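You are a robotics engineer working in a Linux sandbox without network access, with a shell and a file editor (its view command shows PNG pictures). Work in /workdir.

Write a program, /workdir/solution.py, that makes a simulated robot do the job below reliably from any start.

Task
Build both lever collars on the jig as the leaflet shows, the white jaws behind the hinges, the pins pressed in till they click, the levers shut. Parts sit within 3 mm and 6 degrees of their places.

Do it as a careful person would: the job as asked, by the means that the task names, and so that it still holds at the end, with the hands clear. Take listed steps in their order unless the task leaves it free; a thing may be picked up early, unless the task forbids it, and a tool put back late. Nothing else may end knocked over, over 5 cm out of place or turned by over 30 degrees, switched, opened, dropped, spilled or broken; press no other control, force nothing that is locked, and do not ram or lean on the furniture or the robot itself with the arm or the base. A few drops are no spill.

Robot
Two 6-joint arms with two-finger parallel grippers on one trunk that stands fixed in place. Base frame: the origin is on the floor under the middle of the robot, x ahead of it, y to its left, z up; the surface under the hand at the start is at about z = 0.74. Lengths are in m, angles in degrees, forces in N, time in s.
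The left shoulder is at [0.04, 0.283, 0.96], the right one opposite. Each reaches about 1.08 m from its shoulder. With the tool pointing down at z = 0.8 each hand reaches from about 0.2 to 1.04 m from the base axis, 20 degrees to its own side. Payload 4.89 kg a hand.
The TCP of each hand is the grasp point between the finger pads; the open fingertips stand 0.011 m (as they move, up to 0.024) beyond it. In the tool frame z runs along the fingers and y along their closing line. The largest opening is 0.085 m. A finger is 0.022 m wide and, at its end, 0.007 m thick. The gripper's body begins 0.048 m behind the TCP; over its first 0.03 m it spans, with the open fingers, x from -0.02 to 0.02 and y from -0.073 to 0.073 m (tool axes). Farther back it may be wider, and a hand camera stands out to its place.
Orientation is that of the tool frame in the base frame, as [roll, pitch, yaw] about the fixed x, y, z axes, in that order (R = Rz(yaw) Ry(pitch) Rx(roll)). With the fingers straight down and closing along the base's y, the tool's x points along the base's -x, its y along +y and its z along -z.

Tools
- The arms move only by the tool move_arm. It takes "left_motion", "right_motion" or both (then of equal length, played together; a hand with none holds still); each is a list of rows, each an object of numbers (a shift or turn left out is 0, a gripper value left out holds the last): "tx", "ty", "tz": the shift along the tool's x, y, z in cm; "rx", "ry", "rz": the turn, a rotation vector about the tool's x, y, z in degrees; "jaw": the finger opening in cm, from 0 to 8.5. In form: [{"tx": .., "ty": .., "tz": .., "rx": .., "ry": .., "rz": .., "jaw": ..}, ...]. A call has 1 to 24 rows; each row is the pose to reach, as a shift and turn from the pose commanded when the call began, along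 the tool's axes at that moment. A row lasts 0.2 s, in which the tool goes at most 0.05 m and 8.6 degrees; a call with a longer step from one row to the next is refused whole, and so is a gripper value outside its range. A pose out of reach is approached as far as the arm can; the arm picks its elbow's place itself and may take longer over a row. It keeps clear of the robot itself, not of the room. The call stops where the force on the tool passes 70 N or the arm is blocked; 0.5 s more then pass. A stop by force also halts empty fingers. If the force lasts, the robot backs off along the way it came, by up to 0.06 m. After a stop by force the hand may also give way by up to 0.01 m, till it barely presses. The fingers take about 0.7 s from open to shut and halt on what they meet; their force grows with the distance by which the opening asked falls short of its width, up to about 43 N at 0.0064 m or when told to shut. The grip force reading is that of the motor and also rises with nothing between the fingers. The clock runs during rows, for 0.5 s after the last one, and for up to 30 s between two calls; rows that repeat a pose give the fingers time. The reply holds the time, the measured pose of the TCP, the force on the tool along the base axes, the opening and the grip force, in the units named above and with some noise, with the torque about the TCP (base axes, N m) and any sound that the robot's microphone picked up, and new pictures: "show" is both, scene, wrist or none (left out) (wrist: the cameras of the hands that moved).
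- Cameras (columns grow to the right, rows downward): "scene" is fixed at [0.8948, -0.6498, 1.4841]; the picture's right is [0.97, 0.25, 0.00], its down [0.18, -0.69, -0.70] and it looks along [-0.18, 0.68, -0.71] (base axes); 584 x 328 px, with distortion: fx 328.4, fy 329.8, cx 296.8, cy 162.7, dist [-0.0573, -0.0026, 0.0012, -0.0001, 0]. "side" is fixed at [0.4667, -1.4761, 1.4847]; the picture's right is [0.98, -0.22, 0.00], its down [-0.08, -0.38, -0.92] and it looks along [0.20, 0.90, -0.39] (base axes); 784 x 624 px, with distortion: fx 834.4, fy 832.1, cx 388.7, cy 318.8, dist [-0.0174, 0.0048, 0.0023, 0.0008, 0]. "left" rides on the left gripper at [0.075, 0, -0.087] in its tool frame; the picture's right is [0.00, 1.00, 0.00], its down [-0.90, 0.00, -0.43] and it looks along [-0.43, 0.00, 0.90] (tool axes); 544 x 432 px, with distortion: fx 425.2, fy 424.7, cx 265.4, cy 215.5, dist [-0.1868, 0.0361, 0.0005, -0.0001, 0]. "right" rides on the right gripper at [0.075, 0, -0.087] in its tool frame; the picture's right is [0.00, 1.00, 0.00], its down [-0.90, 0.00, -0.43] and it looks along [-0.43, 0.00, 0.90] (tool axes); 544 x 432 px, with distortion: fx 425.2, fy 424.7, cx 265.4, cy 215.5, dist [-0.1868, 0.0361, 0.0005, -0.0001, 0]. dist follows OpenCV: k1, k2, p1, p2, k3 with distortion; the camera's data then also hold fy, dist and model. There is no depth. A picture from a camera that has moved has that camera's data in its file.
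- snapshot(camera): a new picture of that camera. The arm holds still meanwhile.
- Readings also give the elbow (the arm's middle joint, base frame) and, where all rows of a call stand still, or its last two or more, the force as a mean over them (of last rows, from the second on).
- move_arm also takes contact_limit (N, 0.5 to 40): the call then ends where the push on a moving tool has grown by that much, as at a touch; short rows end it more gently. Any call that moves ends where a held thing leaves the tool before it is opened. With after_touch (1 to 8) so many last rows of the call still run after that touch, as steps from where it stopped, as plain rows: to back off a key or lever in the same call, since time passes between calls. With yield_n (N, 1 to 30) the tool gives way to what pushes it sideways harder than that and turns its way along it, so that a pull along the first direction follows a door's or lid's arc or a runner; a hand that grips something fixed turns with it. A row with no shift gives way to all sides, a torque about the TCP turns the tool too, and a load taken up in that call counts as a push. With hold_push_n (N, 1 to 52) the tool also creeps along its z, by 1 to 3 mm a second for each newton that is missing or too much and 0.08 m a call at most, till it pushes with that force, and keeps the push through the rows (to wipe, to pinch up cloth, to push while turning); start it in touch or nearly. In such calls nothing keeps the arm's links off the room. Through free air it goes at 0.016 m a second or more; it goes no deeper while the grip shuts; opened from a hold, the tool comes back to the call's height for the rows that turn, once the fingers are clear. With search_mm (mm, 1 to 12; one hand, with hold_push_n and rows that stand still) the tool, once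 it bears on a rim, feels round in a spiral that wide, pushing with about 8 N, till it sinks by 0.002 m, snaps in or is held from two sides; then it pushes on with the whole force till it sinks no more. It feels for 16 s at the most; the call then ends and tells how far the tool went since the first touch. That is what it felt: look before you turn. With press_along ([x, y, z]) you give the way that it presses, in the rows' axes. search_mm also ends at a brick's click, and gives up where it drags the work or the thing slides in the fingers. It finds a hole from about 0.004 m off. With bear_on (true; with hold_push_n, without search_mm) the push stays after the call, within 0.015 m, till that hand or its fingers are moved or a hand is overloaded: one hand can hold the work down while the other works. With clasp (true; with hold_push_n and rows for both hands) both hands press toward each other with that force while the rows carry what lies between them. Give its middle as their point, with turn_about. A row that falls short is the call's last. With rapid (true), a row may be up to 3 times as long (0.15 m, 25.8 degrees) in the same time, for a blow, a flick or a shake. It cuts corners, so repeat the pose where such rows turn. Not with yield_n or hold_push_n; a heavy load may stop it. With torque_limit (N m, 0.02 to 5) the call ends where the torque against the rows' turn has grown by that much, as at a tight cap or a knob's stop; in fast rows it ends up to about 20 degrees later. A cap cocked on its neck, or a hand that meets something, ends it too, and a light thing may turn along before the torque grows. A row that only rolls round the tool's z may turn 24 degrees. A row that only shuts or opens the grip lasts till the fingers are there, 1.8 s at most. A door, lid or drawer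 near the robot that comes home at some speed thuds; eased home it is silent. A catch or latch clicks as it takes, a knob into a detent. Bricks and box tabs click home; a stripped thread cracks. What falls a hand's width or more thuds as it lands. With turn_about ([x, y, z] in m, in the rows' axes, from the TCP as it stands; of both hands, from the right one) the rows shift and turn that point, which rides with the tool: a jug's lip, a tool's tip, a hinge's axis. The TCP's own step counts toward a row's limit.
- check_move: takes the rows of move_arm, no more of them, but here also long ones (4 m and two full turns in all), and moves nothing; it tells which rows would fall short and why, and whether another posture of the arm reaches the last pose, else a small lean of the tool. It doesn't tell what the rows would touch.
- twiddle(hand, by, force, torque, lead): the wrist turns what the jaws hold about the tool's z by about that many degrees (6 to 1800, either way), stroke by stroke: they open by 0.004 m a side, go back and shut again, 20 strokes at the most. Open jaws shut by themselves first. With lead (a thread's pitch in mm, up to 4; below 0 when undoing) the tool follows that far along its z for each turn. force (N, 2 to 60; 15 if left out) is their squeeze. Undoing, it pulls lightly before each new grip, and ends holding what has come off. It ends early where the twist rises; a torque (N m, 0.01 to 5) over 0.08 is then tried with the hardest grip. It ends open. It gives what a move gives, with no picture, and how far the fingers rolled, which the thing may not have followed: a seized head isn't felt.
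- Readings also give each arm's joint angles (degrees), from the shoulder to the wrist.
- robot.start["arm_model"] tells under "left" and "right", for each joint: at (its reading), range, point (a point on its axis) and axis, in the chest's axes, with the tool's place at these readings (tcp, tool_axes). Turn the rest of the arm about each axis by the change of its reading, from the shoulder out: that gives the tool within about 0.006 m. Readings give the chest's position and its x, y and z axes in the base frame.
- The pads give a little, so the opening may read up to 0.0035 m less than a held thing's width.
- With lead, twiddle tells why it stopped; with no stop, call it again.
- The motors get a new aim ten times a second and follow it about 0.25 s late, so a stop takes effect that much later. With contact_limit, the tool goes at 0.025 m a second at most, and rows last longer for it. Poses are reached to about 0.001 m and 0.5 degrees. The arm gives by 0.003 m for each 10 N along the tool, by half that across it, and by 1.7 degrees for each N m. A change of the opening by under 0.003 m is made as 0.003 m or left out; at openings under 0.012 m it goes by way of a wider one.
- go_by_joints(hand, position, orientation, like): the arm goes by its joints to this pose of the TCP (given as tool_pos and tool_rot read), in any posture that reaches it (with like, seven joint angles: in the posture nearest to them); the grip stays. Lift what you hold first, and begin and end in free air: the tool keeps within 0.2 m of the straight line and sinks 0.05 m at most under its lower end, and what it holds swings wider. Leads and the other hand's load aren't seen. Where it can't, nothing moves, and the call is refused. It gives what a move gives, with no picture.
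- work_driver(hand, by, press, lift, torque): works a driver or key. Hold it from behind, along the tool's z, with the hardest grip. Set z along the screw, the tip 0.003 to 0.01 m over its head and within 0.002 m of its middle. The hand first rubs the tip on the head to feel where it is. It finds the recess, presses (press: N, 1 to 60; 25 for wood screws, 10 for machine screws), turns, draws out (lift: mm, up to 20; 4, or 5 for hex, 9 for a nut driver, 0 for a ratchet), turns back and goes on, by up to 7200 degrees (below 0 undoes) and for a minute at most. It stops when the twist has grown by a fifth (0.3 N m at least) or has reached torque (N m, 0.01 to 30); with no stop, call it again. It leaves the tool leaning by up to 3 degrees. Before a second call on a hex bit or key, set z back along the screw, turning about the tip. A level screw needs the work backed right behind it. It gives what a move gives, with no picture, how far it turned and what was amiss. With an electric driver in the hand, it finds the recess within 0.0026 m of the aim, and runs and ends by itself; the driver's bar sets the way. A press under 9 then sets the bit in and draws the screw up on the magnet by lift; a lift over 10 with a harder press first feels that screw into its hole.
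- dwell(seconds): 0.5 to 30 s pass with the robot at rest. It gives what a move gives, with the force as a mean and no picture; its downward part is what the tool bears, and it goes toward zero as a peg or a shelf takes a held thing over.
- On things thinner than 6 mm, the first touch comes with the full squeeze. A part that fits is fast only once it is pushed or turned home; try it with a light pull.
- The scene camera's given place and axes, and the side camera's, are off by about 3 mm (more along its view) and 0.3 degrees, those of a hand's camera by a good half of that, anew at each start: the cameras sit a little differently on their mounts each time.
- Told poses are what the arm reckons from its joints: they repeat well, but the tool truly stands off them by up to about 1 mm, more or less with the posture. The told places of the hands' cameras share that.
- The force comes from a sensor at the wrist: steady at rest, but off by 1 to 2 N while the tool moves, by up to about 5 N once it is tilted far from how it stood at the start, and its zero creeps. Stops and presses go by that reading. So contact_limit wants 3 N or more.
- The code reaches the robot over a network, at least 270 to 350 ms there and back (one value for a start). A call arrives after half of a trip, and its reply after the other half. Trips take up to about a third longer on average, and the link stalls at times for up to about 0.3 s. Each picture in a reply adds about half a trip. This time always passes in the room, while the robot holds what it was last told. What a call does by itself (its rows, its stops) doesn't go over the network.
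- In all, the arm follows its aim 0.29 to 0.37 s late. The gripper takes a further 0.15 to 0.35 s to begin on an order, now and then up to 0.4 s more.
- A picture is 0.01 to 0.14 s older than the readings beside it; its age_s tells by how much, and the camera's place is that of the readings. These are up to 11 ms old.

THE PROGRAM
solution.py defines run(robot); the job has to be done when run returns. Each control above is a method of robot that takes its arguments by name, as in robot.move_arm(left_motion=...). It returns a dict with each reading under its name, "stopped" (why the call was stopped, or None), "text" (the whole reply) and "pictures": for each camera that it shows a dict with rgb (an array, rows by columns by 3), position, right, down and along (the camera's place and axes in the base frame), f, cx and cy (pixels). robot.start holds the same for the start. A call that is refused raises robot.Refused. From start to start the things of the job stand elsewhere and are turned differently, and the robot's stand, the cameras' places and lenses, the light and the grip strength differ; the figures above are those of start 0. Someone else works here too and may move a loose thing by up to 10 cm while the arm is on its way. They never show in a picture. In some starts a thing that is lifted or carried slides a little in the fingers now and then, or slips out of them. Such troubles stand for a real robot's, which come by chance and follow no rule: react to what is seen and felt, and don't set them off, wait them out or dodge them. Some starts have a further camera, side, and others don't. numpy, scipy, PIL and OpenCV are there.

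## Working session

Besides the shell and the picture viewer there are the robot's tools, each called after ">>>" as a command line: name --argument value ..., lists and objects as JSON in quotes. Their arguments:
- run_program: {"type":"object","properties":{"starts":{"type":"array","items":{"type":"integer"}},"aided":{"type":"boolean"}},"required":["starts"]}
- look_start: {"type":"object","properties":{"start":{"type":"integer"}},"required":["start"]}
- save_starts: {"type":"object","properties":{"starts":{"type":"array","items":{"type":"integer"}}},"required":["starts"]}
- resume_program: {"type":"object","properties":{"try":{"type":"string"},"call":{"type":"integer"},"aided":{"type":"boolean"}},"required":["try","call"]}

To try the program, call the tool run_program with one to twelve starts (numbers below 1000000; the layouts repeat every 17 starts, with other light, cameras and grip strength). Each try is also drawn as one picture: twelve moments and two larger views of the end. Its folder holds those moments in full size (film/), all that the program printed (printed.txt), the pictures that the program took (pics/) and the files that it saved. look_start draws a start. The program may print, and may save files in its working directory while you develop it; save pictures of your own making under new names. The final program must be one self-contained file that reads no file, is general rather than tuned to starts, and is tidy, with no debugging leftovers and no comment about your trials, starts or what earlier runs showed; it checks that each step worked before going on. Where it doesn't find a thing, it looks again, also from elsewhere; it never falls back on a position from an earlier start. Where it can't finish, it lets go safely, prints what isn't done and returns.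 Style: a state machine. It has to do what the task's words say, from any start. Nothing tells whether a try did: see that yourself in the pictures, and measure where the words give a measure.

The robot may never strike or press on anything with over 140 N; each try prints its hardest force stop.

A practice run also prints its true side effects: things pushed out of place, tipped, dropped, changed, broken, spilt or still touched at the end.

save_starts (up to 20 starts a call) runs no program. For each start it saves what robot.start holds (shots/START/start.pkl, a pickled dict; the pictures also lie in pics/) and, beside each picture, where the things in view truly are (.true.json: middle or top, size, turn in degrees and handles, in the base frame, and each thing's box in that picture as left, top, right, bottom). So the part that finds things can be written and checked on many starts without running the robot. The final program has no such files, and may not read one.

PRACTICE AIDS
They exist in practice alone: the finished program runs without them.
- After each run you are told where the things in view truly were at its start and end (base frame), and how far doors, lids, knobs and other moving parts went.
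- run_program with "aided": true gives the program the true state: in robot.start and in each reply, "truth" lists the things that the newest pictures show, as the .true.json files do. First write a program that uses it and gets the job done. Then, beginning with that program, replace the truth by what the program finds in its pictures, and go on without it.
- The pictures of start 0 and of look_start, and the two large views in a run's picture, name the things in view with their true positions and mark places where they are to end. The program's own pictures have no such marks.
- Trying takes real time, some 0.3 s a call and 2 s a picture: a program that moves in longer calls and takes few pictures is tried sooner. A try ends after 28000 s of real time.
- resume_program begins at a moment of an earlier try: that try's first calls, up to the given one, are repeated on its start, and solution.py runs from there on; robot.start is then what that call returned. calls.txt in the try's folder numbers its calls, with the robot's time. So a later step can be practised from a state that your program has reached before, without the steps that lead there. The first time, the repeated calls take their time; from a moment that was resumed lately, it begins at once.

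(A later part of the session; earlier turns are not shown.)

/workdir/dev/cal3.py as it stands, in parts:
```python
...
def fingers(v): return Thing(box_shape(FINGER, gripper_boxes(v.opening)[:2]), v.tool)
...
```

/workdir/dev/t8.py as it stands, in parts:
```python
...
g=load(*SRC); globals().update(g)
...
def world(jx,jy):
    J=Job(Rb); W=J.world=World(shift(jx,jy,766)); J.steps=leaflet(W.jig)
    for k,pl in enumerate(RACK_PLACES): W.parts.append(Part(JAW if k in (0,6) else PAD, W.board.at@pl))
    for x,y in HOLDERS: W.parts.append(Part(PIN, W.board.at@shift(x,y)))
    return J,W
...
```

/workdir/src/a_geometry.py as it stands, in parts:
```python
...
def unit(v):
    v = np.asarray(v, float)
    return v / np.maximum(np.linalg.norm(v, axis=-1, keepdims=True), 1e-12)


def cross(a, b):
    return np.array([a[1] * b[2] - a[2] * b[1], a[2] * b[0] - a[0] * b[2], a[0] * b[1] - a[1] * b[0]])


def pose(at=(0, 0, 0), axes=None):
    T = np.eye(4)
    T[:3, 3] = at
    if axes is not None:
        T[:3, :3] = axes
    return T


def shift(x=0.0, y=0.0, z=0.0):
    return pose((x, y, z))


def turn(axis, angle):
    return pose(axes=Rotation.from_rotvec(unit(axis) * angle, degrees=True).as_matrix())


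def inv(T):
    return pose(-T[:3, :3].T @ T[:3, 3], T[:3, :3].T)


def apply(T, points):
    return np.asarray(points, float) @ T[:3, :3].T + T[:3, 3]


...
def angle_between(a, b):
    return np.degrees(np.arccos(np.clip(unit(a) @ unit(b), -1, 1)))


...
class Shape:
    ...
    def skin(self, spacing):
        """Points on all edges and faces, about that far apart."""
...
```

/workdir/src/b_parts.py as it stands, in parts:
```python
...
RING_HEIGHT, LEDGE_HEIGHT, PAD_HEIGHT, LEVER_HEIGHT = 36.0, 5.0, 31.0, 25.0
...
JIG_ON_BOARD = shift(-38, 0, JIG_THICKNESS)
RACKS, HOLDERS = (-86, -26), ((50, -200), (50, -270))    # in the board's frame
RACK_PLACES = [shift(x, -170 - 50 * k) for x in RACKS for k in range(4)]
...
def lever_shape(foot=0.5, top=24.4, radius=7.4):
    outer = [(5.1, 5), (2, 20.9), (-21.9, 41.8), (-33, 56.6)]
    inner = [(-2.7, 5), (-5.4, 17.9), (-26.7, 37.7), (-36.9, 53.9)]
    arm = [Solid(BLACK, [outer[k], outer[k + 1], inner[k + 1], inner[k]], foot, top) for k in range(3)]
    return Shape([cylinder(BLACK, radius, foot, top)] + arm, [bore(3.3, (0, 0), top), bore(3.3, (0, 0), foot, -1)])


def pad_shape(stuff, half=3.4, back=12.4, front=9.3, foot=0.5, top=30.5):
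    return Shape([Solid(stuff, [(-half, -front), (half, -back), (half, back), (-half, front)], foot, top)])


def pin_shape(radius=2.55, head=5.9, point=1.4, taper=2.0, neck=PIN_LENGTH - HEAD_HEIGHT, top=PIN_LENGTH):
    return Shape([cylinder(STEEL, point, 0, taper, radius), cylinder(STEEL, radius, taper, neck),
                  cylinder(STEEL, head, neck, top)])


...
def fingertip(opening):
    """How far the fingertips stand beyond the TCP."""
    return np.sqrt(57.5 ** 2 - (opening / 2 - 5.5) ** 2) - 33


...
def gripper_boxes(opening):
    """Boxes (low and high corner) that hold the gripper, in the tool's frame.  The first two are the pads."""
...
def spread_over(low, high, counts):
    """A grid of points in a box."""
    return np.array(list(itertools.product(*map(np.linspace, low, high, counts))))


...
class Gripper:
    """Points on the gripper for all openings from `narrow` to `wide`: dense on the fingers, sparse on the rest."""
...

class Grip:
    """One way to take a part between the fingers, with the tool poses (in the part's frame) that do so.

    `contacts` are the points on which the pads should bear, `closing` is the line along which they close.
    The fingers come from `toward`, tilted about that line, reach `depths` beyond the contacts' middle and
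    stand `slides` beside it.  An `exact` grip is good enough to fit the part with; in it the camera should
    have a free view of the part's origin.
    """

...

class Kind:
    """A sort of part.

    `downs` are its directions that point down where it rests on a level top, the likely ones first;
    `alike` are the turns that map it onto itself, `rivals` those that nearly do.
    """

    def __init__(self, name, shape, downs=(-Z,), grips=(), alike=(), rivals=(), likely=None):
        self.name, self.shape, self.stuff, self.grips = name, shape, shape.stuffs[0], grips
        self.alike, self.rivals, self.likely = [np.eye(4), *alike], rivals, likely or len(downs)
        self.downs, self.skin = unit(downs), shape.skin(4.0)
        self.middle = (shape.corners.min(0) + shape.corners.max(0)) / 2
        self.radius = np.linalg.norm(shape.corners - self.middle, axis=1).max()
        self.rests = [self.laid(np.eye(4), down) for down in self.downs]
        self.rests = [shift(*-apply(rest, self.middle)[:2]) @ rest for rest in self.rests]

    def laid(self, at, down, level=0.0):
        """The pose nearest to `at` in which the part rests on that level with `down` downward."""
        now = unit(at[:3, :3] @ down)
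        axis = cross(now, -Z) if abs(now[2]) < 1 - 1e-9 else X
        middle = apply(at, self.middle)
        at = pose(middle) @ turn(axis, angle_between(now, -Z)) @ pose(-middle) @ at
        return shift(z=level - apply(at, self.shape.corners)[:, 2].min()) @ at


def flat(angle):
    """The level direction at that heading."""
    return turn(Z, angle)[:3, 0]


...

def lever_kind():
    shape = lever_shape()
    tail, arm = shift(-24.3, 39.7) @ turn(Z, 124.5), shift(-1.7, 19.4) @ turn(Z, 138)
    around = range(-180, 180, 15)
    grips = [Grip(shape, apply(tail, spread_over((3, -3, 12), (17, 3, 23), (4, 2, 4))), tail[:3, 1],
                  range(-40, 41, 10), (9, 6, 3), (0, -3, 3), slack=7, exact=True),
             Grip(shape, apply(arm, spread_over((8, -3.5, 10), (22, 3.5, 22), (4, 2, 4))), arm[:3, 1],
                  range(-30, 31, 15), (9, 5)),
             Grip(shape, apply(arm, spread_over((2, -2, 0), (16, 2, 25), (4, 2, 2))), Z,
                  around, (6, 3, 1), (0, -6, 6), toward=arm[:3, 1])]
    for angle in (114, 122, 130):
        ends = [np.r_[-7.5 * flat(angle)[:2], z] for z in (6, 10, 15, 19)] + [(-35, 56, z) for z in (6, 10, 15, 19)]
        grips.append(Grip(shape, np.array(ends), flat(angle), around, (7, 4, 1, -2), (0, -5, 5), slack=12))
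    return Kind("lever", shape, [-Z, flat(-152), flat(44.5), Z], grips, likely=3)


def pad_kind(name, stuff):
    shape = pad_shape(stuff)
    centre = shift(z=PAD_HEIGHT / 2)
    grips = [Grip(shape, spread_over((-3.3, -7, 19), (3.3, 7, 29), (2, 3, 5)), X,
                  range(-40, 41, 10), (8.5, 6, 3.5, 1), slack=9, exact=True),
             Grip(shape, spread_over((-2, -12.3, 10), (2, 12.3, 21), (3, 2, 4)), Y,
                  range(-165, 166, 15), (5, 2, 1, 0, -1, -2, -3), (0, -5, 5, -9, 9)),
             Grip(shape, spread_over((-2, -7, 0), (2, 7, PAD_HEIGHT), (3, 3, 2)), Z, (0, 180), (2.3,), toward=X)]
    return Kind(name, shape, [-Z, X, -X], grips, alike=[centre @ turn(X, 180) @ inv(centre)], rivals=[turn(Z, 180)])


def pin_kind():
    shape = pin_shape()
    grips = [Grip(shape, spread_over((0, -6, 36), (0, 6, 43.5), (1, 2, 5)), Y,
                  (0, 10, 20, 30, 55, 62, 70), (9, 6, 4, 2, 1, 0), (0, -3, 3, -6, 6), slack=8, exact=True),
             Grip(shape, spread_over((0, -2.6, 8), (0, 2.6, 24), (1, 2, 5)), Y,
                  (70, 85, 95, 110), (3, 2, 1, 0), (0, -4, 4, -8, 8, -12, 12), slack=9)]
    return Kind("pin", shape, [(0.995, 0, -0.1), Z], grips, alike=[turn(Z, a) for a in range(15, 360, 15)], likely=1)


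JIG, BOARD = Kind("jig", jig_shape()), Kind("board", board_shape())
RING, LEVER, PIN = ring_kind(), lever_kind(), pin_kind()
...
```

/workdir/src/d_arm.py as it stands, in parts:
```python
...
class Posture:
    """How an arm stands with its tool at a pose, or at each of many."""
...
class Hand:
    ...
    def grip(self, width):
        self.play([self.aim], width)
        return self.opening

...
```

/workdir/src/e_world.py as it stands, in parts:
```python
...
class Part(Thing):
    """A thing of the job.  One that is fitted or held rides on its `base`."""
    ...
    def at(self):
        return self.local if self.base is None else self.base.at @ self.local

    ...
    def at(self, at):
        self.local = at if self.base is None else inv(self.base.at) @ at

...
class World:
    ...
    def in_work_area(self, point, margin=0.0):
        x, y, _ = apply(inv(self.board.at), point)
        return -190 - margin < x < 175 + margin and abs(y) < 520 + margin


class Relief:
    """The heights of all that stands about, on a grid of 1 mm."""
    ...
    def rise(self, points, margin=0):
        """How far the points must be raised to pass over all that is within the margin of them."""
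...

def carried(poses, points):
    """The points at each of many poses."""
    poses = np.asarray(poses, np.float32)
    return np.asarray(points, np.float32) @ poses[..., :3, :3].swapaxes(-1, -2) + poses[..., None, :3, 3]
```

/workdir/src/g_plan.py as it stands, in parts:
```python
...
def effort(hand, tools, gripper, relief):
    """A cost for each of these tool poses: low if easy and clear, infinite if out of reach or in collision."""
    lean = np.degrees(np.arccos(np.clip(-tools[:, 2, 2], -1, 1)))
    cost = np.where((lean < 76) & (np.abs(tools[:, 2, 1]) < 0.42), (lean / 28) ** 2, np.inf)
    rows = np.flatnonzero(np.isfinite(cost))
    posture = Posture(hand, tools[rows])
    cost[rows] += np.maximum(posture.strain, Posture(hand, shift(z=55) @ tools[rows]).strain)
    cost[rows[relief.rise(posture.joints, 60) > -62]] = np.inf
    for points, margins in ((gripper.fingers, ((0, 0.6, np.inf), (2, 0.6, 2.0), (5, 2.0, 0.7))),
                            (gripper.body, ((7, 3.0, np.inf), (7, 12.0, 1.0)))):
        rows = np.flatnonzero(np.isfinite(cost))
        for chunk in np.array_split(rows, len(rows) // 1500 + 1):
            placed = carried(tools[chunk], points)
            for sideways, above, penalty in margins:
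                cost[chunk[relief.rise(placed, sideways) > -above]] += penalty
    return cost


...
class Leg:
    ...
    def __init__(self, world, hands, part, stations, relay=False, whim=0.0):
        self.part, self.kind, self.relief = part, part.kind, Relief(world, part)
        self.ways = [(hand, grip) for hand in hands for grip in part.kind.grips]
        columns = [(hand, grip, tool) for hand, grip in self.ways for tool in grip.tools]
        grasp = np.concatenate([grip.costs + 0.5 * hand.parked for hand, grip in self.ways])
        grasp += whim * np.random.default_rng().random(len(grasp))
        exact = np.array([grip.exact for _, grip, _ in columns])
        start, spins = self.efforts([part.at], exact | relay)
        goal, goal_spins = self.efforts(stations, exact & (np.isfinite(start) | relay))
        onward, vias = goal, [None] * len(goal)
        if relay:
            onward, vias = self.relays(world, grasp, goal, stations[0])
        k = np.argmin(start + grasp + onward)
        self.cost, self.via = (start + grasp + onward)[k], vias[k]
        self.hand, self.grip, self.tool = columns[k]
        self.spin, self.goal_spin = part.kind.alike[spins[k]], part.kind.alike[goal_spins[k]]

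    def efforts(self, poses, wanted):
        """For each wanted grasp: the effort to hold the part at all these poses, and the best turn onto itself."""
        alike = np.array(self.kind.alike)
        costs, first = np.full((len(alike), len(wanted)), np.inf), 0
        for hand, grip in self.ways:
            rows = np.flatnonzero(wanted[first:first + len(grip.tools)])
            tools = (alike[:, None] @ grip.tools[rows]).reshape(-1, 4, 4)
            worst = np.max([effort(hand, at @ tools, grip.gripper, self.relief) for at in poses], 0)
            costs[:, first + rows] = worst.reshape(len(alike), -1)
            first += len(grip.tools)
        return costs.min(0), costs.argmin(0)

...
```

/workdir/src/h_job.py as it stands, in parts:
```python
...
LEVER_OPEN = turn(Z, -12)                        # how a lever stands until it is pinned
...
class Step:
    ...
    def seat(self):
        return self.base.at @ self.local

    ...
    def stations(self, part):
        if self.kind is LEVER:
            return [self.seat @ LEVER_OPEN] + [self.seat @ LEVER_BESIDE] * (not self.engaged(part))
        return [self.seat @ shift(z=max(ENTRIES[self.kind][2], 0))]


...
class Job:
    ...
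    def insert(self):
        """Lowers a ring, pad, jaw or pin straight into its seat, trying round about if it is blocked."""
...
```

```bash
cd /workdir && cp -r src src_v1 && python - <<'EOF'
import re
p='src/b_parts.py'; s=open(p).read()
a=s.index('class Grip:'); b=s.index('class Kind:')
s=s[:a]+'''def carried(poses, points):
    """The points at each of many poses."""
    poses = np.asarray(poses, np.float32)
    return np.asarray(points, np.float32) @ poses[..., :3, :3].swapaxes(-1, -2) + poses[..., None, :3, 3]


class Grip:
    """One way to take a part between the fingers.

    `contacts` are the points on which the pads may bear, `closing` is the line along which they close.
    The fingers come from `toward`, tilted about that line, reach `depths` beyond the contacts' middle and
    stand `slides` beside it.  An `exact` grip is good enough to fit the part with; in it the camera should
    have a free view of the part's origin.
    """

    def __init__(self, shape, contacts, closing, tilts, depths, slides=(0,), toward=-Z, slack=10.0, exact=False):
        self.contacts, self.closing, self.exact, self.skin = contacts, unit(closing), exact, shape.skin(4.0)
        along = contacts @ self.closing
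        self.width = np.ptp(along)
        self.opening = min(self.width + slack, 85.0)
        self.gripper = Gripper(self.width, self.opening)
        self.middle = contacts.mean(0) + self.closing * (along.min() + self.width / 2 - along.mean())
        self.far_side = along > self.middle @ self.closing
        tools = []
        for tilt, side, depth, slide in itertools.product(tilts, (1, -1), depths, slides):
            ahead, across = turn(self.closing, tilt)[:3, :3] @ toward, side * self.closing
            tools.append(pose(self.middle, np.c_[cross(across, ahead), across, ahead])
                         @ shift(slide, 0, depth - fingertip(self.width)))
        self.nominal = np.array(tools)

    def lifted(self, at, rise):
        """The grasps from above on a part at this pose that must be raised to clear the ground, raised so."""
        up = at[2, :3] - self.closing * (self.closing @ at[2, :3])
        tools = self.nominal[(self.nominal[:, :3, 2] @ at[2, :3] < -0.3) & (up @ up > 0.8)]
        lift = rise(carried(at @ tools, self.gripper.fingers)) + GROUND_GAP
        tools[:, :3, 3] += lift[:, None] * up / max(up @ up, 0.8)
        return tools[lift > 0]

    def rated(self, tools):
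        """Those of the tool poses (in the part's frame) that hold the part and don't run into it, and a cost for each."""
        back = np.linalg.inv(tools)
        x, _, z = np.moveaxis(carried(back, self.contacts), -1, 0)
        within = np.minimum(11 - np.abs(x), fingertip(self.width) - z)
        sides = [within[:, side] for side in (self.far_side, ~self.far_side)]
        hold = np.minimum(*[np.clip(side / 3, 0, 1).mean(1) for side in sides])
        good = np.flatnonzero(np.minimum(*[side.max(1) for side in sides]) > 2)
        points = carried(back[good], self.skin)
        for low, high in gripper_boxes(self.width + 2.4):
            free = ~((points > low) & (points < high)).all(-1).any(-1)
            good, points = good[free], points[free]
        blind = self.exact & (back[:, 0, 3] < -25) & (self.width < 30)
        costs = 4 * (1 - hold) + 0.03 * np.abs(x.mean(1)) + 0.02 * z.mean(1) + 6 * blind
        return tools[good], costs[good]


'''+s[b:]
s=s.replace('''RACKS, HOLDERS =''','''GROUND_GAP = 0.7                                         # under the fingertips, in a low grip
RACKS, HOLDERS =''')
a=s.index('def lever_kind():'); b=s.index('JIG, BOARD = ')
s=s[:a]+'''def lever_kind():
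    shape = lever_shape()
    tail, arm = shift(-24.3, 39.7) @ turn(Z, 124.5), shift(-1.7, 19.4) @ turn(Z, 138)
    around = range(-180, 180, 15)
    grips = [Grip(shape, apply(tail, spread_over((3, -3, 12), (17, 3, 23), (4, 2, 4))), tail[:3, 1],
                  range(-40, 41, 10), (9, 6, 3), (0, -3, 3), slack=7, exact=True),
             Grip(shape, apply(arm, spread_over((8, -3.5, 10), (22, 3.5, 22), (4, 2, 4))), arm[:3, 1],
                  range(-30, 31, 15), (9, 5)),
             Grip(shape, apply(arm, spread_over((2, -2, 0), (16, 2, 25), (4, 3, 2))), Z,
                  around, (6,), (0, -6, 6), toward=arm[:3, 1])]
    for angle in (114, 122, 130):
        ends = np.array([(*end, z) for end in (-7.5 * flat(angle)[:2], (-34, 56)) for z in range(5, 21, 3)])
        grips.append(Grip(shape, ends, flat(angle), around, (8,), (0, -5, 5), slack=12))
    return Kind("lever", shape, [-Z, flat(-152), flat(44.5), Z], grips, likely=3)


def pad_kind(name, stuff):
    shape = pad_shape(stuff)
    centre = shift(z=PAD_HEIGHT / 2)
    grips = [Grip(shape, spread_over((-3.3, -7, 19), (3.3, 7, 29), (2, 3, 5)), X,
                  range(-40, 41, 10), (8.5, 6, 3.5), slack=9, exact=True),
             Grip(shape, spread_over((-3, -12.3, 9), (3, 12.3, 22), (3, 2, 6)), Y,
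                  range(-165, 166, 15), (6, 0), (0, -4, 4, -8, 8)),
             Grip(shape, spread_over((-3, -7, 0), (3, 7, PAD_HEIGHT), (3, 3, 2)), Z, (0, 180), (5,), toward=X)]
    return Kind(name, shape, [-Z, X, -X], grips, alike=[centre @ turn(X, 180) @ inv(centre)], rivals=[turn(Z, 180)])


def pin_kind():
    shape = pin_shape()
    grips = [Grip(shape, spread_over((0, -6, 36), (0, 6, 43.5), (1, 2, 6)), Y,
                  (0, 10, 20, 30, 38, 46, 54, 62), (9,), (0, -3, 3, -6, 6), slack=8, exact=True),
             Grip(shape, spread_over((0, -2.6, 8), (0, 2.6, 24), (1, 2, 9)), Y,
                  (70, 84, 98, 112), (6,), (0, -4, 4, -8, 8, -12, 12), slack=9)]
    return Kind("pin", shape, [(0.995, 0, -0.1), Z], grips, alike=[turn(Z, a) for a in range(15, 360, 15)], likely=1)


'''+s[b:]
open(p,'w').write(s)

p='src/e_world.py'; s=open(p).read()
a=s.index('\n\ndef carried('); s=s[:a]
s=s.replace('return -190 - margin < x','return -172 - margin < x')
open(p,'w').write(s)

p='src/g_plan.py'; s=open(p).read()
s=s.replace('((0, 0.6, np.inf), (2, 0.6, 2.0), (5, 2.0, 0.7))','((0, 0.4, np.inf), (2, 0.4, 2.0), (5, 2.0, 0.7))')
s=s.replace('''        self.ways = [(hand, grip) for hand in hands for grip in part.kind.grips]
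        columns = [(hand, grip, tool) for hand, grip in self.ways for tool in grip.tools]
        grasp = np.concatenate([grip.costs + 0.5 * hand.parked for hand, grip in self.ways])
''','''        self.ways = [(hand, grip, *grasps) for grip in part.kind.grips if relay or grip.exact
                     for grasps in [self.grasps(grip, relay)] for hand in hands]
        columns = [(hand, grip, tool) for hand, grip, tools, _ in self.ways for tool in tools]
        grasp = np.concatenate([costs + 0.5 * hand.parked for hand, _, _, costs in self.ways])
''')
s=s.replace("start, spins = self.efforts([part.at], exact | relay)","start, spins = self.efforts([part.at], np.isfinite(grasp))")
s=s.replace('''    def efforts(self, poses, wanted):''','''    def grasps(self, grip, relay):
        """The grip's grasps, with those that suit the part as it lies now or at a stop, and their costs."""
        lowest = max(self.kind.alike, key=lambda spin: -(self.part.at @ spin)[2, 0])
        tools = [grip.nominal, grip.lifted(self.part.at @ lowest, self.relief.rise)]
        if relay:
            tools += [grip.lifted(rest, lambda points: -points[..., 2].min(-1)) for rest in self.kind.rests[:self.kind.likely]]
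        return grip.rated(np.concatenate(tools))

    def efforts(self, poses, wanted):''')
s=s.replace('''        for hand, grip in self.ways:
            rows = np.flatnonzero(wanted[first:first + len(grip.tools)])
            tools = (alike[:, None] @ grip.tools[rows]).reshape(-1, 4, 4)
            worst = np.max([effort(hand, at @ tools, grip.gripper, self.relief) for at in poses], 0)
            costs[:, first + rows] = worst.reshape(len(alike), -1)
            first += len(grip.tools)
''','''        for hand, grip, tools, _ in self.ways:
            rows = np.flatnonzero(wanted[first:first + len(tools)])
            spun = (alike[:, None] @ tools[rows]).reshape(-1, 4, 4)
            worst = np.max([effort(hand, at @ spun, grip.gripper, self.relief) for at in poses], 0)
            costs[:, first + rows] = worst.reshape(len(alike), -1)
            first += len(tools)
''')
open(p,'w').write(s)
EOF
time python dev/t8.py 2>&1 | cut -c1-200 | head -60
```

```text
=== jig 727 -70
ring          left  cost 0.1 grip 1 lean 0->0 roll -46->23 tip [705. 120. 764.] via None 0.3s
ring          left  cost 0.1 grip 0 lean 0->0 roll 127->-15 tip [655. 260. 764.] via None 0.3s
jaw in ring 1 right cost 0.9 grip 0 lean 0->0 roll -94->67 tip [ 679. -240.  770.] via None 0.2s
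jaw in ring 2 right cost 0.9 grip 0 lean 0->0 roll -85->76 tip [ 739. -340.  770.] via None 0.1s
pad 1 in ring right cost 0.9 grip 0 lean 0->0 roll -94->-111 tip [ 739. -240.  770.] via None 0.4s
pad 2 in ring right cost 0.9 grip 0 lean 0->0 roll 90->-20 tip [ 739. -290.  770.] via None 0.3s
pad 3 in ring right cost 0.9 grip 0 lean 0->0 roll -90->-24 tip [ 679. -290.  770.] via None 0.3s
pad 1 in ring right cost 0.9 grip 0 lean 0->0 roll -85->-103 tip [ 679. -340.  770.] via None 0.2s
pad 2 in ring right cost 0.9 grip 0 lean 0->0 roll 99->-11 tip [ 739. -390.  770.] via None 0.1s
pad 3 in ring right cost 0.9 grip 0 lean 0->0 roll -80->-16 tip [ 679. -390.  770.] via None 0.1s
lever 0 0     left  cost 1.8 grip 0 lean 0->0 roll 132->-41 tip [818. 186. 760.] via None 0.1s
lever 0 90    left  cost 3.5 grip 0 lean 0->0 roll -135->-34 tip [809. 143. 760.] via None 0.1s
lever 0 180   left  cost 3.5 grip 0 lean 0->0 roll -45->-34 tip [852. 134. 760.] via None 0.1s
lever 0 -90   left  cost 1.8 grip 0 lean 0->0 roll 42->-41 tip [861. 177. 760.] via None 0.1s
lever 1 30 no way to take the lever
lever 1 200 no way to take the lever
lever 2 100 no way to take the lever
lever 2 -60 no way to take the lever
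pin           right cost 1.0 grip 0 lean 0->0 roll -1->-128 tip [ 815. -270.  783.] via None 0.5s
pin lying 0 no way to take the pin
pin lying 90 no way to take the pin
pin lying 180 no way to take the pin
pin lying -60 no way to take the pin
pad lying 1   right cost 32.0 grip 1 lean 0->0 roll -8->-130 tip [ 835. -170.  755.] via (array([ 850., -139.,  755.]), array([-1.,  0.,  0.])) 4.4s
   then       right cost 20.9 grip 1 lean 45->45 roll -127->-27 tip [ 845. -149.  760.] via (array([765., 112., 782.]), array([ 0.,  0., -1.])) 4.6s
   then       left  cost 0.9 grip 0 lean 0->0 roll 104->24 tip [765. 112. 770.] via None 0.1s
pad lying 2   right cost 19.6 grip 1 lean 45->45 roll 110->-84 tip [ 834. -166.  760.] via (array([ 842., -153.,  782.]), array([ 0.,  0., -1.])) 4.4s
   then       right cost 0.9 grip 0 lean 0->0 roll -10->-20 tip [ 842. -153.  770.] via None 0.1s
=== jig 827 -20
ring          left  cost 0.1 grip 1 lean 0->0 roll -51->17 tip [805. 170. 764.] via None 0.2s
ring          left  cost 0.3 grip 0 lean 10->10 roll 126->-22 tip [754. 312. 764.] via None 0.2s
jaw in ring 1 right cost 1.2 grip 0 lean 10->10 roll -101->69 tip [ 779. -191.  770.] via None 0.1s
jaw in ring 2 right cost 0.9 grip 0 lean 0->0 roll -90->74 tip [ 839. -290.  770.] via None 0.1s
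pad 1 in ring right cost 3.7 grip 0 lean 20->20 roll -91->-107 tip [ 839. -188.  770.] via None 0.4s
pad 2 in ring right cost 1.2 grip 0 lean 10->10 roll 90->-22 tip [ 839. -239.  770.] via None 0.3s
pad 3 in ring right cost 1.9 grip 0 lean 10->10 roll -97->-25 tip [ 779. -241.  770.] via None 0.2s
pad 1 in ring right cost 1.2 grip 0 lean 10->10 roll -86->-102 tip [ 779. -289.  770.] via None 0.2s
pad 2 in ring right cost 0.9 grip 0 lean 0->0 roll 94->-13 tip [ 839. -340.  770.] via None 0.1s
pad 3 in ring right cost 0.9 grip 0 lean 0->0 roll -86->-17 tip [ 779. -340.  770.] via None 0.1s
lever 0 0     left  cost 1.9 grip 0 lean 0->0 roll 128->-47 tip [918. 236. 760.] via None 0.1s
lever 0 90    left  cost 12.6 grip 0 lean 10->10 roll -138->-102 tip [913. 196. 760.] via (array([793., 207., 752.]), array([0., 0., 1.])) 2.4s
   then       right cost 2.9 grip 0 lean 10->10 roll -145->-76 tip [766. 156. 760.] via None 0.1s
lever 0 180   left  cost 5.9 grip 0 lean 10->10 roll -51->-41 tip [953. 183. 761.] via None 0.1s
lever 0 -90   left  cost 5.0 grip 0 lean 10->10 roll 40->-48 tip [962. 228. 761.] via None 0.1s
lever 1 30 no way to take the lever
lever 1 200 no way to take the lever
lever 2 100 no way to take the lever
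lever 2 -60 no way to take the lever
pin           right cost 1.2 grip 0 lean 0->0 roll 11->-84 tip [ 909. -222.  783.] via None 0.4s
pin lying 0 no way to take the pin
pin lying 90 no way to take the pin
pin lying 180 no way to take the pin
pin lying -60 no way to take the pin
pad lying 1   right cost 35.5 grip 1 lean 15->15 roll -11->50 tip [ 943. -120.  757.] via (array([950., -89., 755.]), array([-1.,  0., -0.])) 2.8s
   then       right cost 22.0 grip 1 lean 45->45 roll -131->-26 tip [945. -99. 760.] via (array([865., 162., 782.]), array([ 0.,  0., -1.])) 2.7s
   then       left  cost 1.2 grip 0 lean 10->10 roll 102->19 tip [865. 163. 770.] via None 0.1s
pad lying 2   right cost 24.0 grip 1 lean 45->45 roll 105->-89 tip [ 934. -116.  760.] via (array([ 942., -103.,  782.]), array([ 0.,  0., -1.])) 2.8s
   then       right cost 2.5 grip 0 lean 10->10 roll -12->-22 tip [ 943. -103.  770.] via None 0.1s
=== jig 677 -120
real	1m27.178s
user	1m25.681s
sys	0m1.231s
```

```bash
cd /workdir && cat > dev/t11.py <<'EOF'
import sys; sys.path.insert(0,'dev')
src=open('dev/t8.py').read().split('for jx,jy in')[0]; exec(src)
np.set_printoptions(precision=1,suppress=True,linewidth=200)
def why(hand,T,gripper,relief):
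    P=Posture(hand,T)
    return f"lean {angle_between(T[:3,2],-Z):.0f} strain {float(P.strain):.1f}/{float(Posture(hand,shift(z=55)@T).strain):.1f} roll {float(P.roll):.0f} joints {relief.rise(P.joints,60):.0f} fing {relief.rise(carried(T,gripper.fingers),0):.1f} body {relief.rise(carried(T,gripper.body),7):.1f}"
if __name__=='__main__':
  J,W=world(727,-70); B=W.board.at
  for k in (0,1):
    r=Part(RING,J.steps[k].seat); W.parts.append(r); J.steps[k].part=r
  for k in (10,11): W.parts.append(Part(LEVER,J.steps[k].seat@LEVER_OPEN))
  print(PIN.rests[0])
  l=Part(PIN,B@shift(90,-100)@turn(Z,0)@PIN.rests[0]); W.parts.append(l)
  rel=Relief(W,l); g=PIN.grips[0]
  lowest = max(PIN.alike, key=lambda spin: -(l.at @ spin)[2, 0])
  t=g.lifted(l.at@lowest,rel.rise); print(len(t)); t,c=g.rated(t); print(len(t))
  for T,cc in list(zip(t,c))[::3]:
    print(f'{cc:.1f}',why(J.right,l.at@lowest@T,g.gripper,rel),'|',why(J.right,J.steps[13].stations(l)[0]@T,g.gripper,rel))
EOF
python dev/t11.py
```

```text
[[  0.1   0.    1.  -21.9]
 [  0.    1.    0.    0. ]
 [ -1.    0.    0.1   2.4]
 [  0.    0.    0.    1. ]]
0
0
```

```bash
cd /workdir && python - <<'EOF'
p='src/b_parts.py'; s=open(p).read()
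s=s.replace('''(1, 2, 6)), Y,
                  (0, 10''','''(1, 2, 6)), -Y,
                  (0, 10''').replace('''(1, 2, 9)), Y,''','''(1, 2, 9)), -Y,''')
open(p,'w').write(s)
EOF
cat >> dev/t11.py <<'EOF'
  W.parts.remove(l)
  for rest in (1,2):
    l=Part(LEVER,B@shift(70,230)@turn(Z,30)@LEVER.rests[rest]); rel=Relief(W)
    for g in LEVER.grips[3:]:
      t=g.lifted(l.at,rel.rise); n=len(t); t,c=g.rated(t); print('rest',rest,'width',g.width,n,len(t), 'nominal ok',len(g.rated(g.nominal)[0]))
      for T,cc in list(zip(t,c))[::9]:
        print(f'{cc:.1f}',why(J.left,l.at@T,g.gripper,rel),'|',why(J.left,B@shift(70,230)@LEVER.rests[0]@T,g.gripper,rel))
EOF
python dev/t11.py
```

```text
[[  0.1   0.    1.  -21.9]
 [  0.    1.    0.    0. ]
 [ -1.    0.    0.1   2.4]
 [  0.    0.    0.    1. ]]
60
58
1.0 lean 64 strain inf/inf roll 177 joints 62 fing -0.7 body 141.2 | lean 20 strain 0.0/0.0 roll -12 joints -265 fing -10.5 body -43.2
1.5 lean 64 strain inf/inf roll 177 joints 61 fing -0.7 body 140.0 | lean 20 strain 0.0/0.0 roll -12 joints -262 fing -8.0 body -40.6
1.3 lean 64 strain inf/inf roll -3 joints 62 fing -0.7 body 68.2 | lean 20 strain inf/inf roll 168 joints -266 fing -11.8 body -44.5
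1.5 lean 64 strain inf/inf roll -3 joints 61 fing -0.7 body 65.8 | lean 20 strain inf/inf roll 168 joints -262 fing -8.0 body -40.6
2.0 lean 54 strain inf/inf roll 176 joints 11 fing -0.7 body 118.5 | lean 30 strain 0.0/0.0 roll -10 joints -248 fing -11.3 body -39.7
1.5 lean 54 strain inf/inf roll -4 joints 10 fing -0.7 body 39.7 | lean 30 strain inf/inf roll 170 joints -246 fing -9.5 body -37.9
2.8 lean 54 strain inf/inf roll -4 joints 12 fing -0.7 body 42.1 | lean 30 strain inf/inf roll 170 joints -249 fing -13.0 body -41.4
1.6 lean 46 strain inf/inf roll 175 joints -33 fing -0.7 body 98.7 | lean 38 strain 0.0/0.4 roll -9 joints -273 fing -6.9 body -31.3
3.4 lean 46 strain inf/inf roll 175 joints -29 fing -0.7 body 102.3 | lean 38 strain 0.0/0.5 roll -9 joints -280 fing -13.1 body -37.5
1.6 lean 46 strain inf/inf roll -5 joints -33 fing -0.7 body 25.2 | lean 38 strain inf/inf roll 171 joints -273 fing -6.9 body -31.3
1.9 lean 38 strain inf/inf roll 175 joints -72 fing -0.7 body 81.2 | lean 46 strain 1.8/inf roll -8 joints -196 fing -8.6 body -28.5
2.2 lean 38 strain inf/inf roll 175 joints -75 fing -0.7 body 78.2 | lean 46 strain 1.8/inf roll -8 joints -192 fing -3.9 body -23.8
2.8 lean 38 strain inf/inf roll -5 joints -70 fing -0.7 body 15.1 | lean 46 strain inf/inf roll 172 joints -199 fing -11.0 body -30.9
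2.2 lean 38 strain inf/inf roll -5 joints -75 fing -0.7 body 10.9 | lean 46 strain inf/inf roll 172 joints -192 fing -3.9 body -23.8
8.9 lean 30 strain inf/inf roll 174 joints -107 fing -0.7 body 62.4 | lean 54 strain inf/inf roll -6 joints -158 fing -11.1 body -26.2
2.9 lean 30 strain inf/inf roll -6 joints -107 fing -0.7 body 1.7 | lean 54 strain inf/inf roll 174 joints -158 fing -11.1 body -26.2
7.5 lean 22 strain inf/inf roll 173 joints -144 fing -0.7 body 39.5 | lean 62 strain inf/inf roll -5 joints -114 fing -8.7 body -18.6
7.8 lean 22 strain inf/inf roll 173 joints -147 fing -0.7 body 36.5 | lean 62 strain inf/inf roll -5 joints -108 fing -3.2 body -13.1
2.4 lean 22 strain inf/inf roll -7 joints -142 fing -0.7 body -11.1 | lean 62 strain inf/inf roll 175 joints -117 fing -11.5 body -21.4
1.8 lean 22 strain inf/inf roll -7 joints -147 fing -0.7 body -15.9 | lean 62 strain inf/inf roll 175 joints -108 fing -3.2 body -13.1
rest 1 width 72.48759149256286 54 0 nominal ok 136
rest 1 width 73.00794836868882 54 0 nominal ok 144
rest 1 width 72.25326754400511 54 0 nominal ok 136
rest 2 width 72.48759149256286 54 0 nominal ok 136
rest 2 width 73.00794836868882 54 0 nominal ok 144
rest 2 width 72.25326754400511 54 0 nominal ok 136
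```

```bash
cd /workdir && python - <<'EOF'
p='src/b_parts.py'; s=open(p).read()
s=s.replace('''        ends = np.array([(*end, z) for end in (-7.5 * flat(angle)[:2], (-34, 56)) for z in range(5, 21, 3)])
        grips.append(Grip(shape, ends, flat(angle), around, (8,), (0, -5, 5), slack=12))''','''        ends = [-7.5 * flat(angle)[:2], (-33, 56.6), (-36.9, 53.9)]
        grips.append(Grip(shape, np.array([(*end, z) for end in ends for z in np.linspace(5, 20, 11)]), flat(angle),
                          around, (8,), (0, -5, 5), slack=12))''')
open(p,'w').write(s)
EOF
python dev/t11.py | tail -n +27; time python dev/t8.py 2>&1 | cut -c1-200 | grep -v "^ring\|^jaw\|^pad . in\|^lever 0" | head -70
```

```text
rest 1 width 72.62898212407262 54 0 nominal ok 126
rest 1 width 72.98685796214947 54 0 nominal ok 144
rest 1 width 72.50865828154622 54 0 nominal ok 136
rest 2 width 72.62898212407262 54 0 nominal ok 126
rest 2 width 72.98685796214947 54 0 nominal ok 144
rest 2 width 72.50865828154622 54 26 nominal ok 136
4.2 lean 60 strain 0.3/0.3 roll 107 joints -93 fing -0.7 body 65.1 | lean 150 strain inf/inf roll -53 joints 281 fing 20.8 body 158.3
3.9 lean 16 strain 0.0/0.0 roll -92 joints -242 fing -0.7 body -33.1 | lean 105 strain inf/inf roll 151 joints 182 fing 2.7 body 115.6
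3.8 lean 16 strain 0.0/0.0 roll -102 joints -253 fing -0.7 body -33.1 | lean 75 strain 1.0/1.0 roll -151 joints 8 fing 0.7 body 39.2
=== jig 727 -70
lever 1 30 no way to take the lever
lever 1 200 no way to take the lever
lever 2 100 no way to take the lever
lever 2 -60 no way to take the lever
pin           right cost 1.0 grip 0 lean 0->0 roll -136->-23 tip [ 815. -270.  783.] via None 0.4s
pin lying 0   right cost 10.1 grip 0 lean 22->62 roll 1->-41 tip [ 849. -300.  757.] via None 0.1s
pin lying 90  right cost 11.7 grip 0 lean 22->62 roll 79->-41 tip [ 795. -250.  757.] via None 1.0s
pin lying 180 right cost 19.3 grip 1 lean 0->0 roll 1->-65 tip [ 850. -300.  753.] via (array([ 871., -220.,  754.]), array([-1.,  0.,  0.])) 0.9s
   then       right cost 6.9 grip 0 lean 30->54 roll 106->14 tip [ 855. -192.  758.] via None 0.1s
pin lying -60 no way to take the pin
pad lying 1   right cost 32.0 grip 1 lean 0->0 roll -8->-130 tip [ 835. -170.  755.] via (array([ 850., -139.,  755.]), array([-1.,  0.,  0.])) 4.2s
   then       right cost 20.9 grip 1 lean 45->45 roll -127->-27 tip [ 845. -149.  760.] via (array([765., 112., 782.]), array([ 0.,  0., -1.])) 4.4s
   then       left  cost 0.9 grip 0 lean 0->0 roll 104->24 tip [765. 112. 770.] via None 0.1s
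pad lying 2   right cost 19.6 grip 1 lean 45->45 roll 110->-84 tip [ 834. -166.  760.] via (array([ 842., -153.,  782.]), array([ 0.,  0., -1.])) 4.1s
   then       right cost 0.9 grip 0 lean 0->0 roll -10->-20 tip [ 842. -153.  770.] via None 0.0s
=== jig 827 -20
   then       right cost 2.9 grip 0 lean 10->10 roll -145->-76 tip [766. 156. 760.] via None 0.1s
lever 1 30 no way to take the lever
lever 1 200 no way to take the lever
lever 2 100 no way to take the lever
lever 2 -60 no way to take the lever
pin           right cost 1.2 grip 0 lean 0->0 roll 11->-24 tip [ 909. -222.  783.] via None 0.4s
pin lying 0 no way to take the pin
pin lying 90  right cost 12.8 grip 0 lean 22->62 roll 77->-40 tip [ 895. -200.  757.] via None 0.9s
pin lying 180 no way to take the pin
pin lying -60 no way to take the pin
pad lying 1   right cost 35.5 grip 1 lean 15->15 roll -11->50 tip [ 943. -120.  757.] via (array([950., -89., 755.]), array([-1.,  0., -0.])) 2.8s
   then       right cost 22.0 grip 1 lean 45->45 roll -131->-26 tip [945. -99. 760.] via (array([865., 162., 782.]), array([ 0.,  0., -1.])) 2.6s
   then       left  cost 1.2 grip 0 lean 10->10 roll 102->19 tip [865. 163. 770.] via None 0.1s
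pad lying 2   right cost 24.0 grip 1 lean 45->45 roll 105->-89 tip [ 934. -116.  760.] via (array([ 942., -103.,  782.]), array([ 0.,  0., -1.])) 2.5s
   then       right cost 2.5 grip 0 lean 10->10 roll -12->-22 tip [ 943. -103.  770.] via None 0.1s
=== jig 677 -120
lever 1 30 no way to take the lever
lever 1 200 no way to take the lever
lever 2 100 no way to take the lever
lever 2 -60 no way to take the lever
pin           right cost 1.0 grip 0 lean 0->0 roll -132->-21 tip [ 765. -320.  783.] via None 0.4s
pin lying 0   right cost 7.2 grip 0 lean 22->62 roll 4->-39 tip [ 801. -350.  757.] via None 0.1s
pin lying 90  right cost 11.7 grip 0 lean 22->62 roll 82->-39 tip [ 745. -300.  757.] via None 0.9s
pin lying 180 right cost 19.3 grip 1 lean 0->0 roll 5->-62 tip [ 800. -350.  753.] via (array([ 821., -270.,  754.]), array([-1.,  0.,  0.])) 1.2s
   then       right cost 6.9 grip 0 lean 30->54 roll 109->18 tip [ 805. -242.  758.] via None 0.1s
pin lying -60 no way to take the pin
pad lying 1   right cost 28.9 grip 1 lean 15->75 roll -6->45 tip [ 781. -220.  756.] via (array([715.,  62., 752.]), array([0., 0., 1.])) 5.4s
   then       left  cost 0.9 grip 0 lean 0->0 roll 48->29 tip [715.  62. 770.] via None 0.1s
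pad lying 2   right cost 19.6 grip 1 lean 45->45 roll 116->-78 tip [ 784. -216.  760.] via (array([ 792., -203.,  782.]), array([ 0.,  0., -1.])) 4.8s
   then       right cost 0.9 grip 0 lean 0->0 roll -6->-17 tip [ 792. -203.  770.] via None 0.0s
real	1m28.726s
user	1m27.651s
sys	0m1.038s
```

```bash
cd /workdir && python - <<'EOF'
p='src/b_parts.py'; s=open(p).read()
s=s.replace("for angle in (114, 122, 130):","for angle in (118, 124, 130):")
s=s.replace("for side in sides]) > 2)","for side in sides]) > 1.7)")
s=s.replace("(0, 10, 20, 30, 38, 46, 54, 62), (9,), (0, -3, 3, -6, 6), slack=8","(0, 10, 20, 30, 38, 46, 54, 62, 84), (9,), (0, -3, 3, -6, 6, -9, 9), slack=8")
s=s.replace('''spread_over((0, -2.6, 8), (0, 2.6, 24), (1, 2, 9)), -Y,
                  (70, 84, 98, 112), (6,), (0, -4, 4, -8, 8, -12, 12), slack=9)''','''spread_over((0, -2.8, 3), (0, 2.8, 33), (1, 2, 11)), -Y,
                  (70, 84, 98, 112), (6,), range(-20, 21, 4), slack=8)''')
open(p,'w').write(s)
EOF
python dev/t11.py | tail -n +27 | grep -v "^[0-9]"; cat dev/t4.py; grep -h "" runs/012_start21/log.txt | head -40
```

```text
rest 1 width 72.96739532774966 54 54 nominal ok 144
rest 1 width 72.87689242115 54 0 nominal ok 144
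rest 1 width 72.50865828154622 54 0 nominal ok 136
rest 2 width 72.96739532774966 54 0 nominal ok 144
rest 2 width 72.87689242115 54 0 nominal ok 144
rest 2 width 72.50865828154622 54 42 nominal ok 136
import sys; sys.path.insert(0,'dev')
from t2 import *
np.set_printoptions(precision=2)
for run in RUNS[int(sys.argv[1]):int(sys.argv[2])]:
    W, V = prepared(run); TR = alltruth(run); views = V['survey', 'right']
    B0 = W.board.at
    f = Fit(lambda x: [(v, v.at, [Thing(BOARD.shape, B0 @ nudge(np.r_[x[:3], 0, 0, x[3]]))], [W.jig] + v.hiding) for v in views + V['survey', 'left']], [3, 3, .5, 1])
    print(run, end=' ')
    out = []
    for place in RACK_PLACES:
        S = [Sighting(k, B0 @ place @ r, views, W.things(), UPRIGHT * (.3, 1, 1, 1, 1, .2), (4, 2)) for k in (PAD, JAW) for r in (np.eye(4), turn(Z, 180))]
        out.append('/'.join(f'{s.belief * 100:02.0f}' for s in S)); b = max(S, key=lambda s: s.belief); W.parts.append(Part(b.kind, b.at))
    for vs, tag in ((views, 'far'), (V['pins', 'right'], 'near')):
        for at in HOLDERS:
            s = Sighting(PIN, B0 @ shift(*at), vs, W.things(), UPRIGHT * (.3, .3, 1, 1, 1, .01), (4, 2))
            if tag == 'near' and s.belief > .4: W.parts.append(Part(PIN, s.at))
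    print([t['tilt'] for t in TR if t['name'] == 'hinge pin'])
    keep = list(W.parts)
    for vs, tag in ((views, 'far'), (V['pins', 'right'], 'near')):
        W.parts = list(keep)
        for k in range(2 + (tag == 'near') * (run in RUNS[:2]) - sum(p.kind is PIN for p in keep)):
            t = time.time(); s = search(W, PIN, vs, apply(B0, (50, -235, 0)), 150)
            if s is None: print('  ', tag, 'none', round(time.time() - t, 1)); break
            print('  ', tag, round(time.time() - t, 1), end=''); report(s, 'hinge pin', TR); W.parts.append(Part(PIN, s.at))
[3] survey left -40 0 [ 0.02 -0.08 -0.17  0.2   0.    0.  ]
[5] survey left 30 0 [ 0.28  0.08  0.53 -0.1  -0.1  -0.  ]
[7] survey left 30 0 [-0.02 -0.21  0.13 -0.1  -0.1  -0.  ]
[9] survey left -45 0 [-0.01  0.    0.13  0.2  -0.1   0.  ]
[11] jig left -45 0 [-0.4  -0.21 -0.05  0.1   0.1  -0.  ]
[13] jig left 10 0 [ 0.16  0.39 -0.03  0.1  -0.1   0.  ]
[15] jig left -90 0 [-0.16  0.1  -0.03  0.2  -0.1   0.1 ]
[17] cal left
[19] cal left
[21] cal left
[23] cal left
[26] cal left
[28] cal left
[30] cal left
[32] cal left
[35] touch left 789.6999999999999 0.0
[39] survey right -35 0 [ 0.42  0.14  0.41  0.1   0.2  -0.1 ]
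[41] survey right 45 0 [ 0.17 -0.07 -0.29 -0.1   0.1   0.2 ]
[43] jig right 45 0 [ 0.38  0.    0.05 -0.1   0.1   0.2 ]
[45] jig right -10 0 [-0.3   0.4  -0.23  0.    0.1  -0.1 ]
[47] jig right 90 0 [ 0.34 -0.2   0.07  0.   -0.   -0.2 ]
[49] cal right
[51] cal right
[53] cal right
[55] cal right
[58] cal right
[60] cal right
[62] cal right
[64] cal right
[67] touch right 790.0 0.0
[70] pins right -35 0 [-0.34  0.48  0.17 -0.2  -0.1  -0.2 ]
[72] pins right 45 0 [-0.07 -0.57 -0.33 -0.3  -0.1   0.1 ]
[72] cpu 0.6
```

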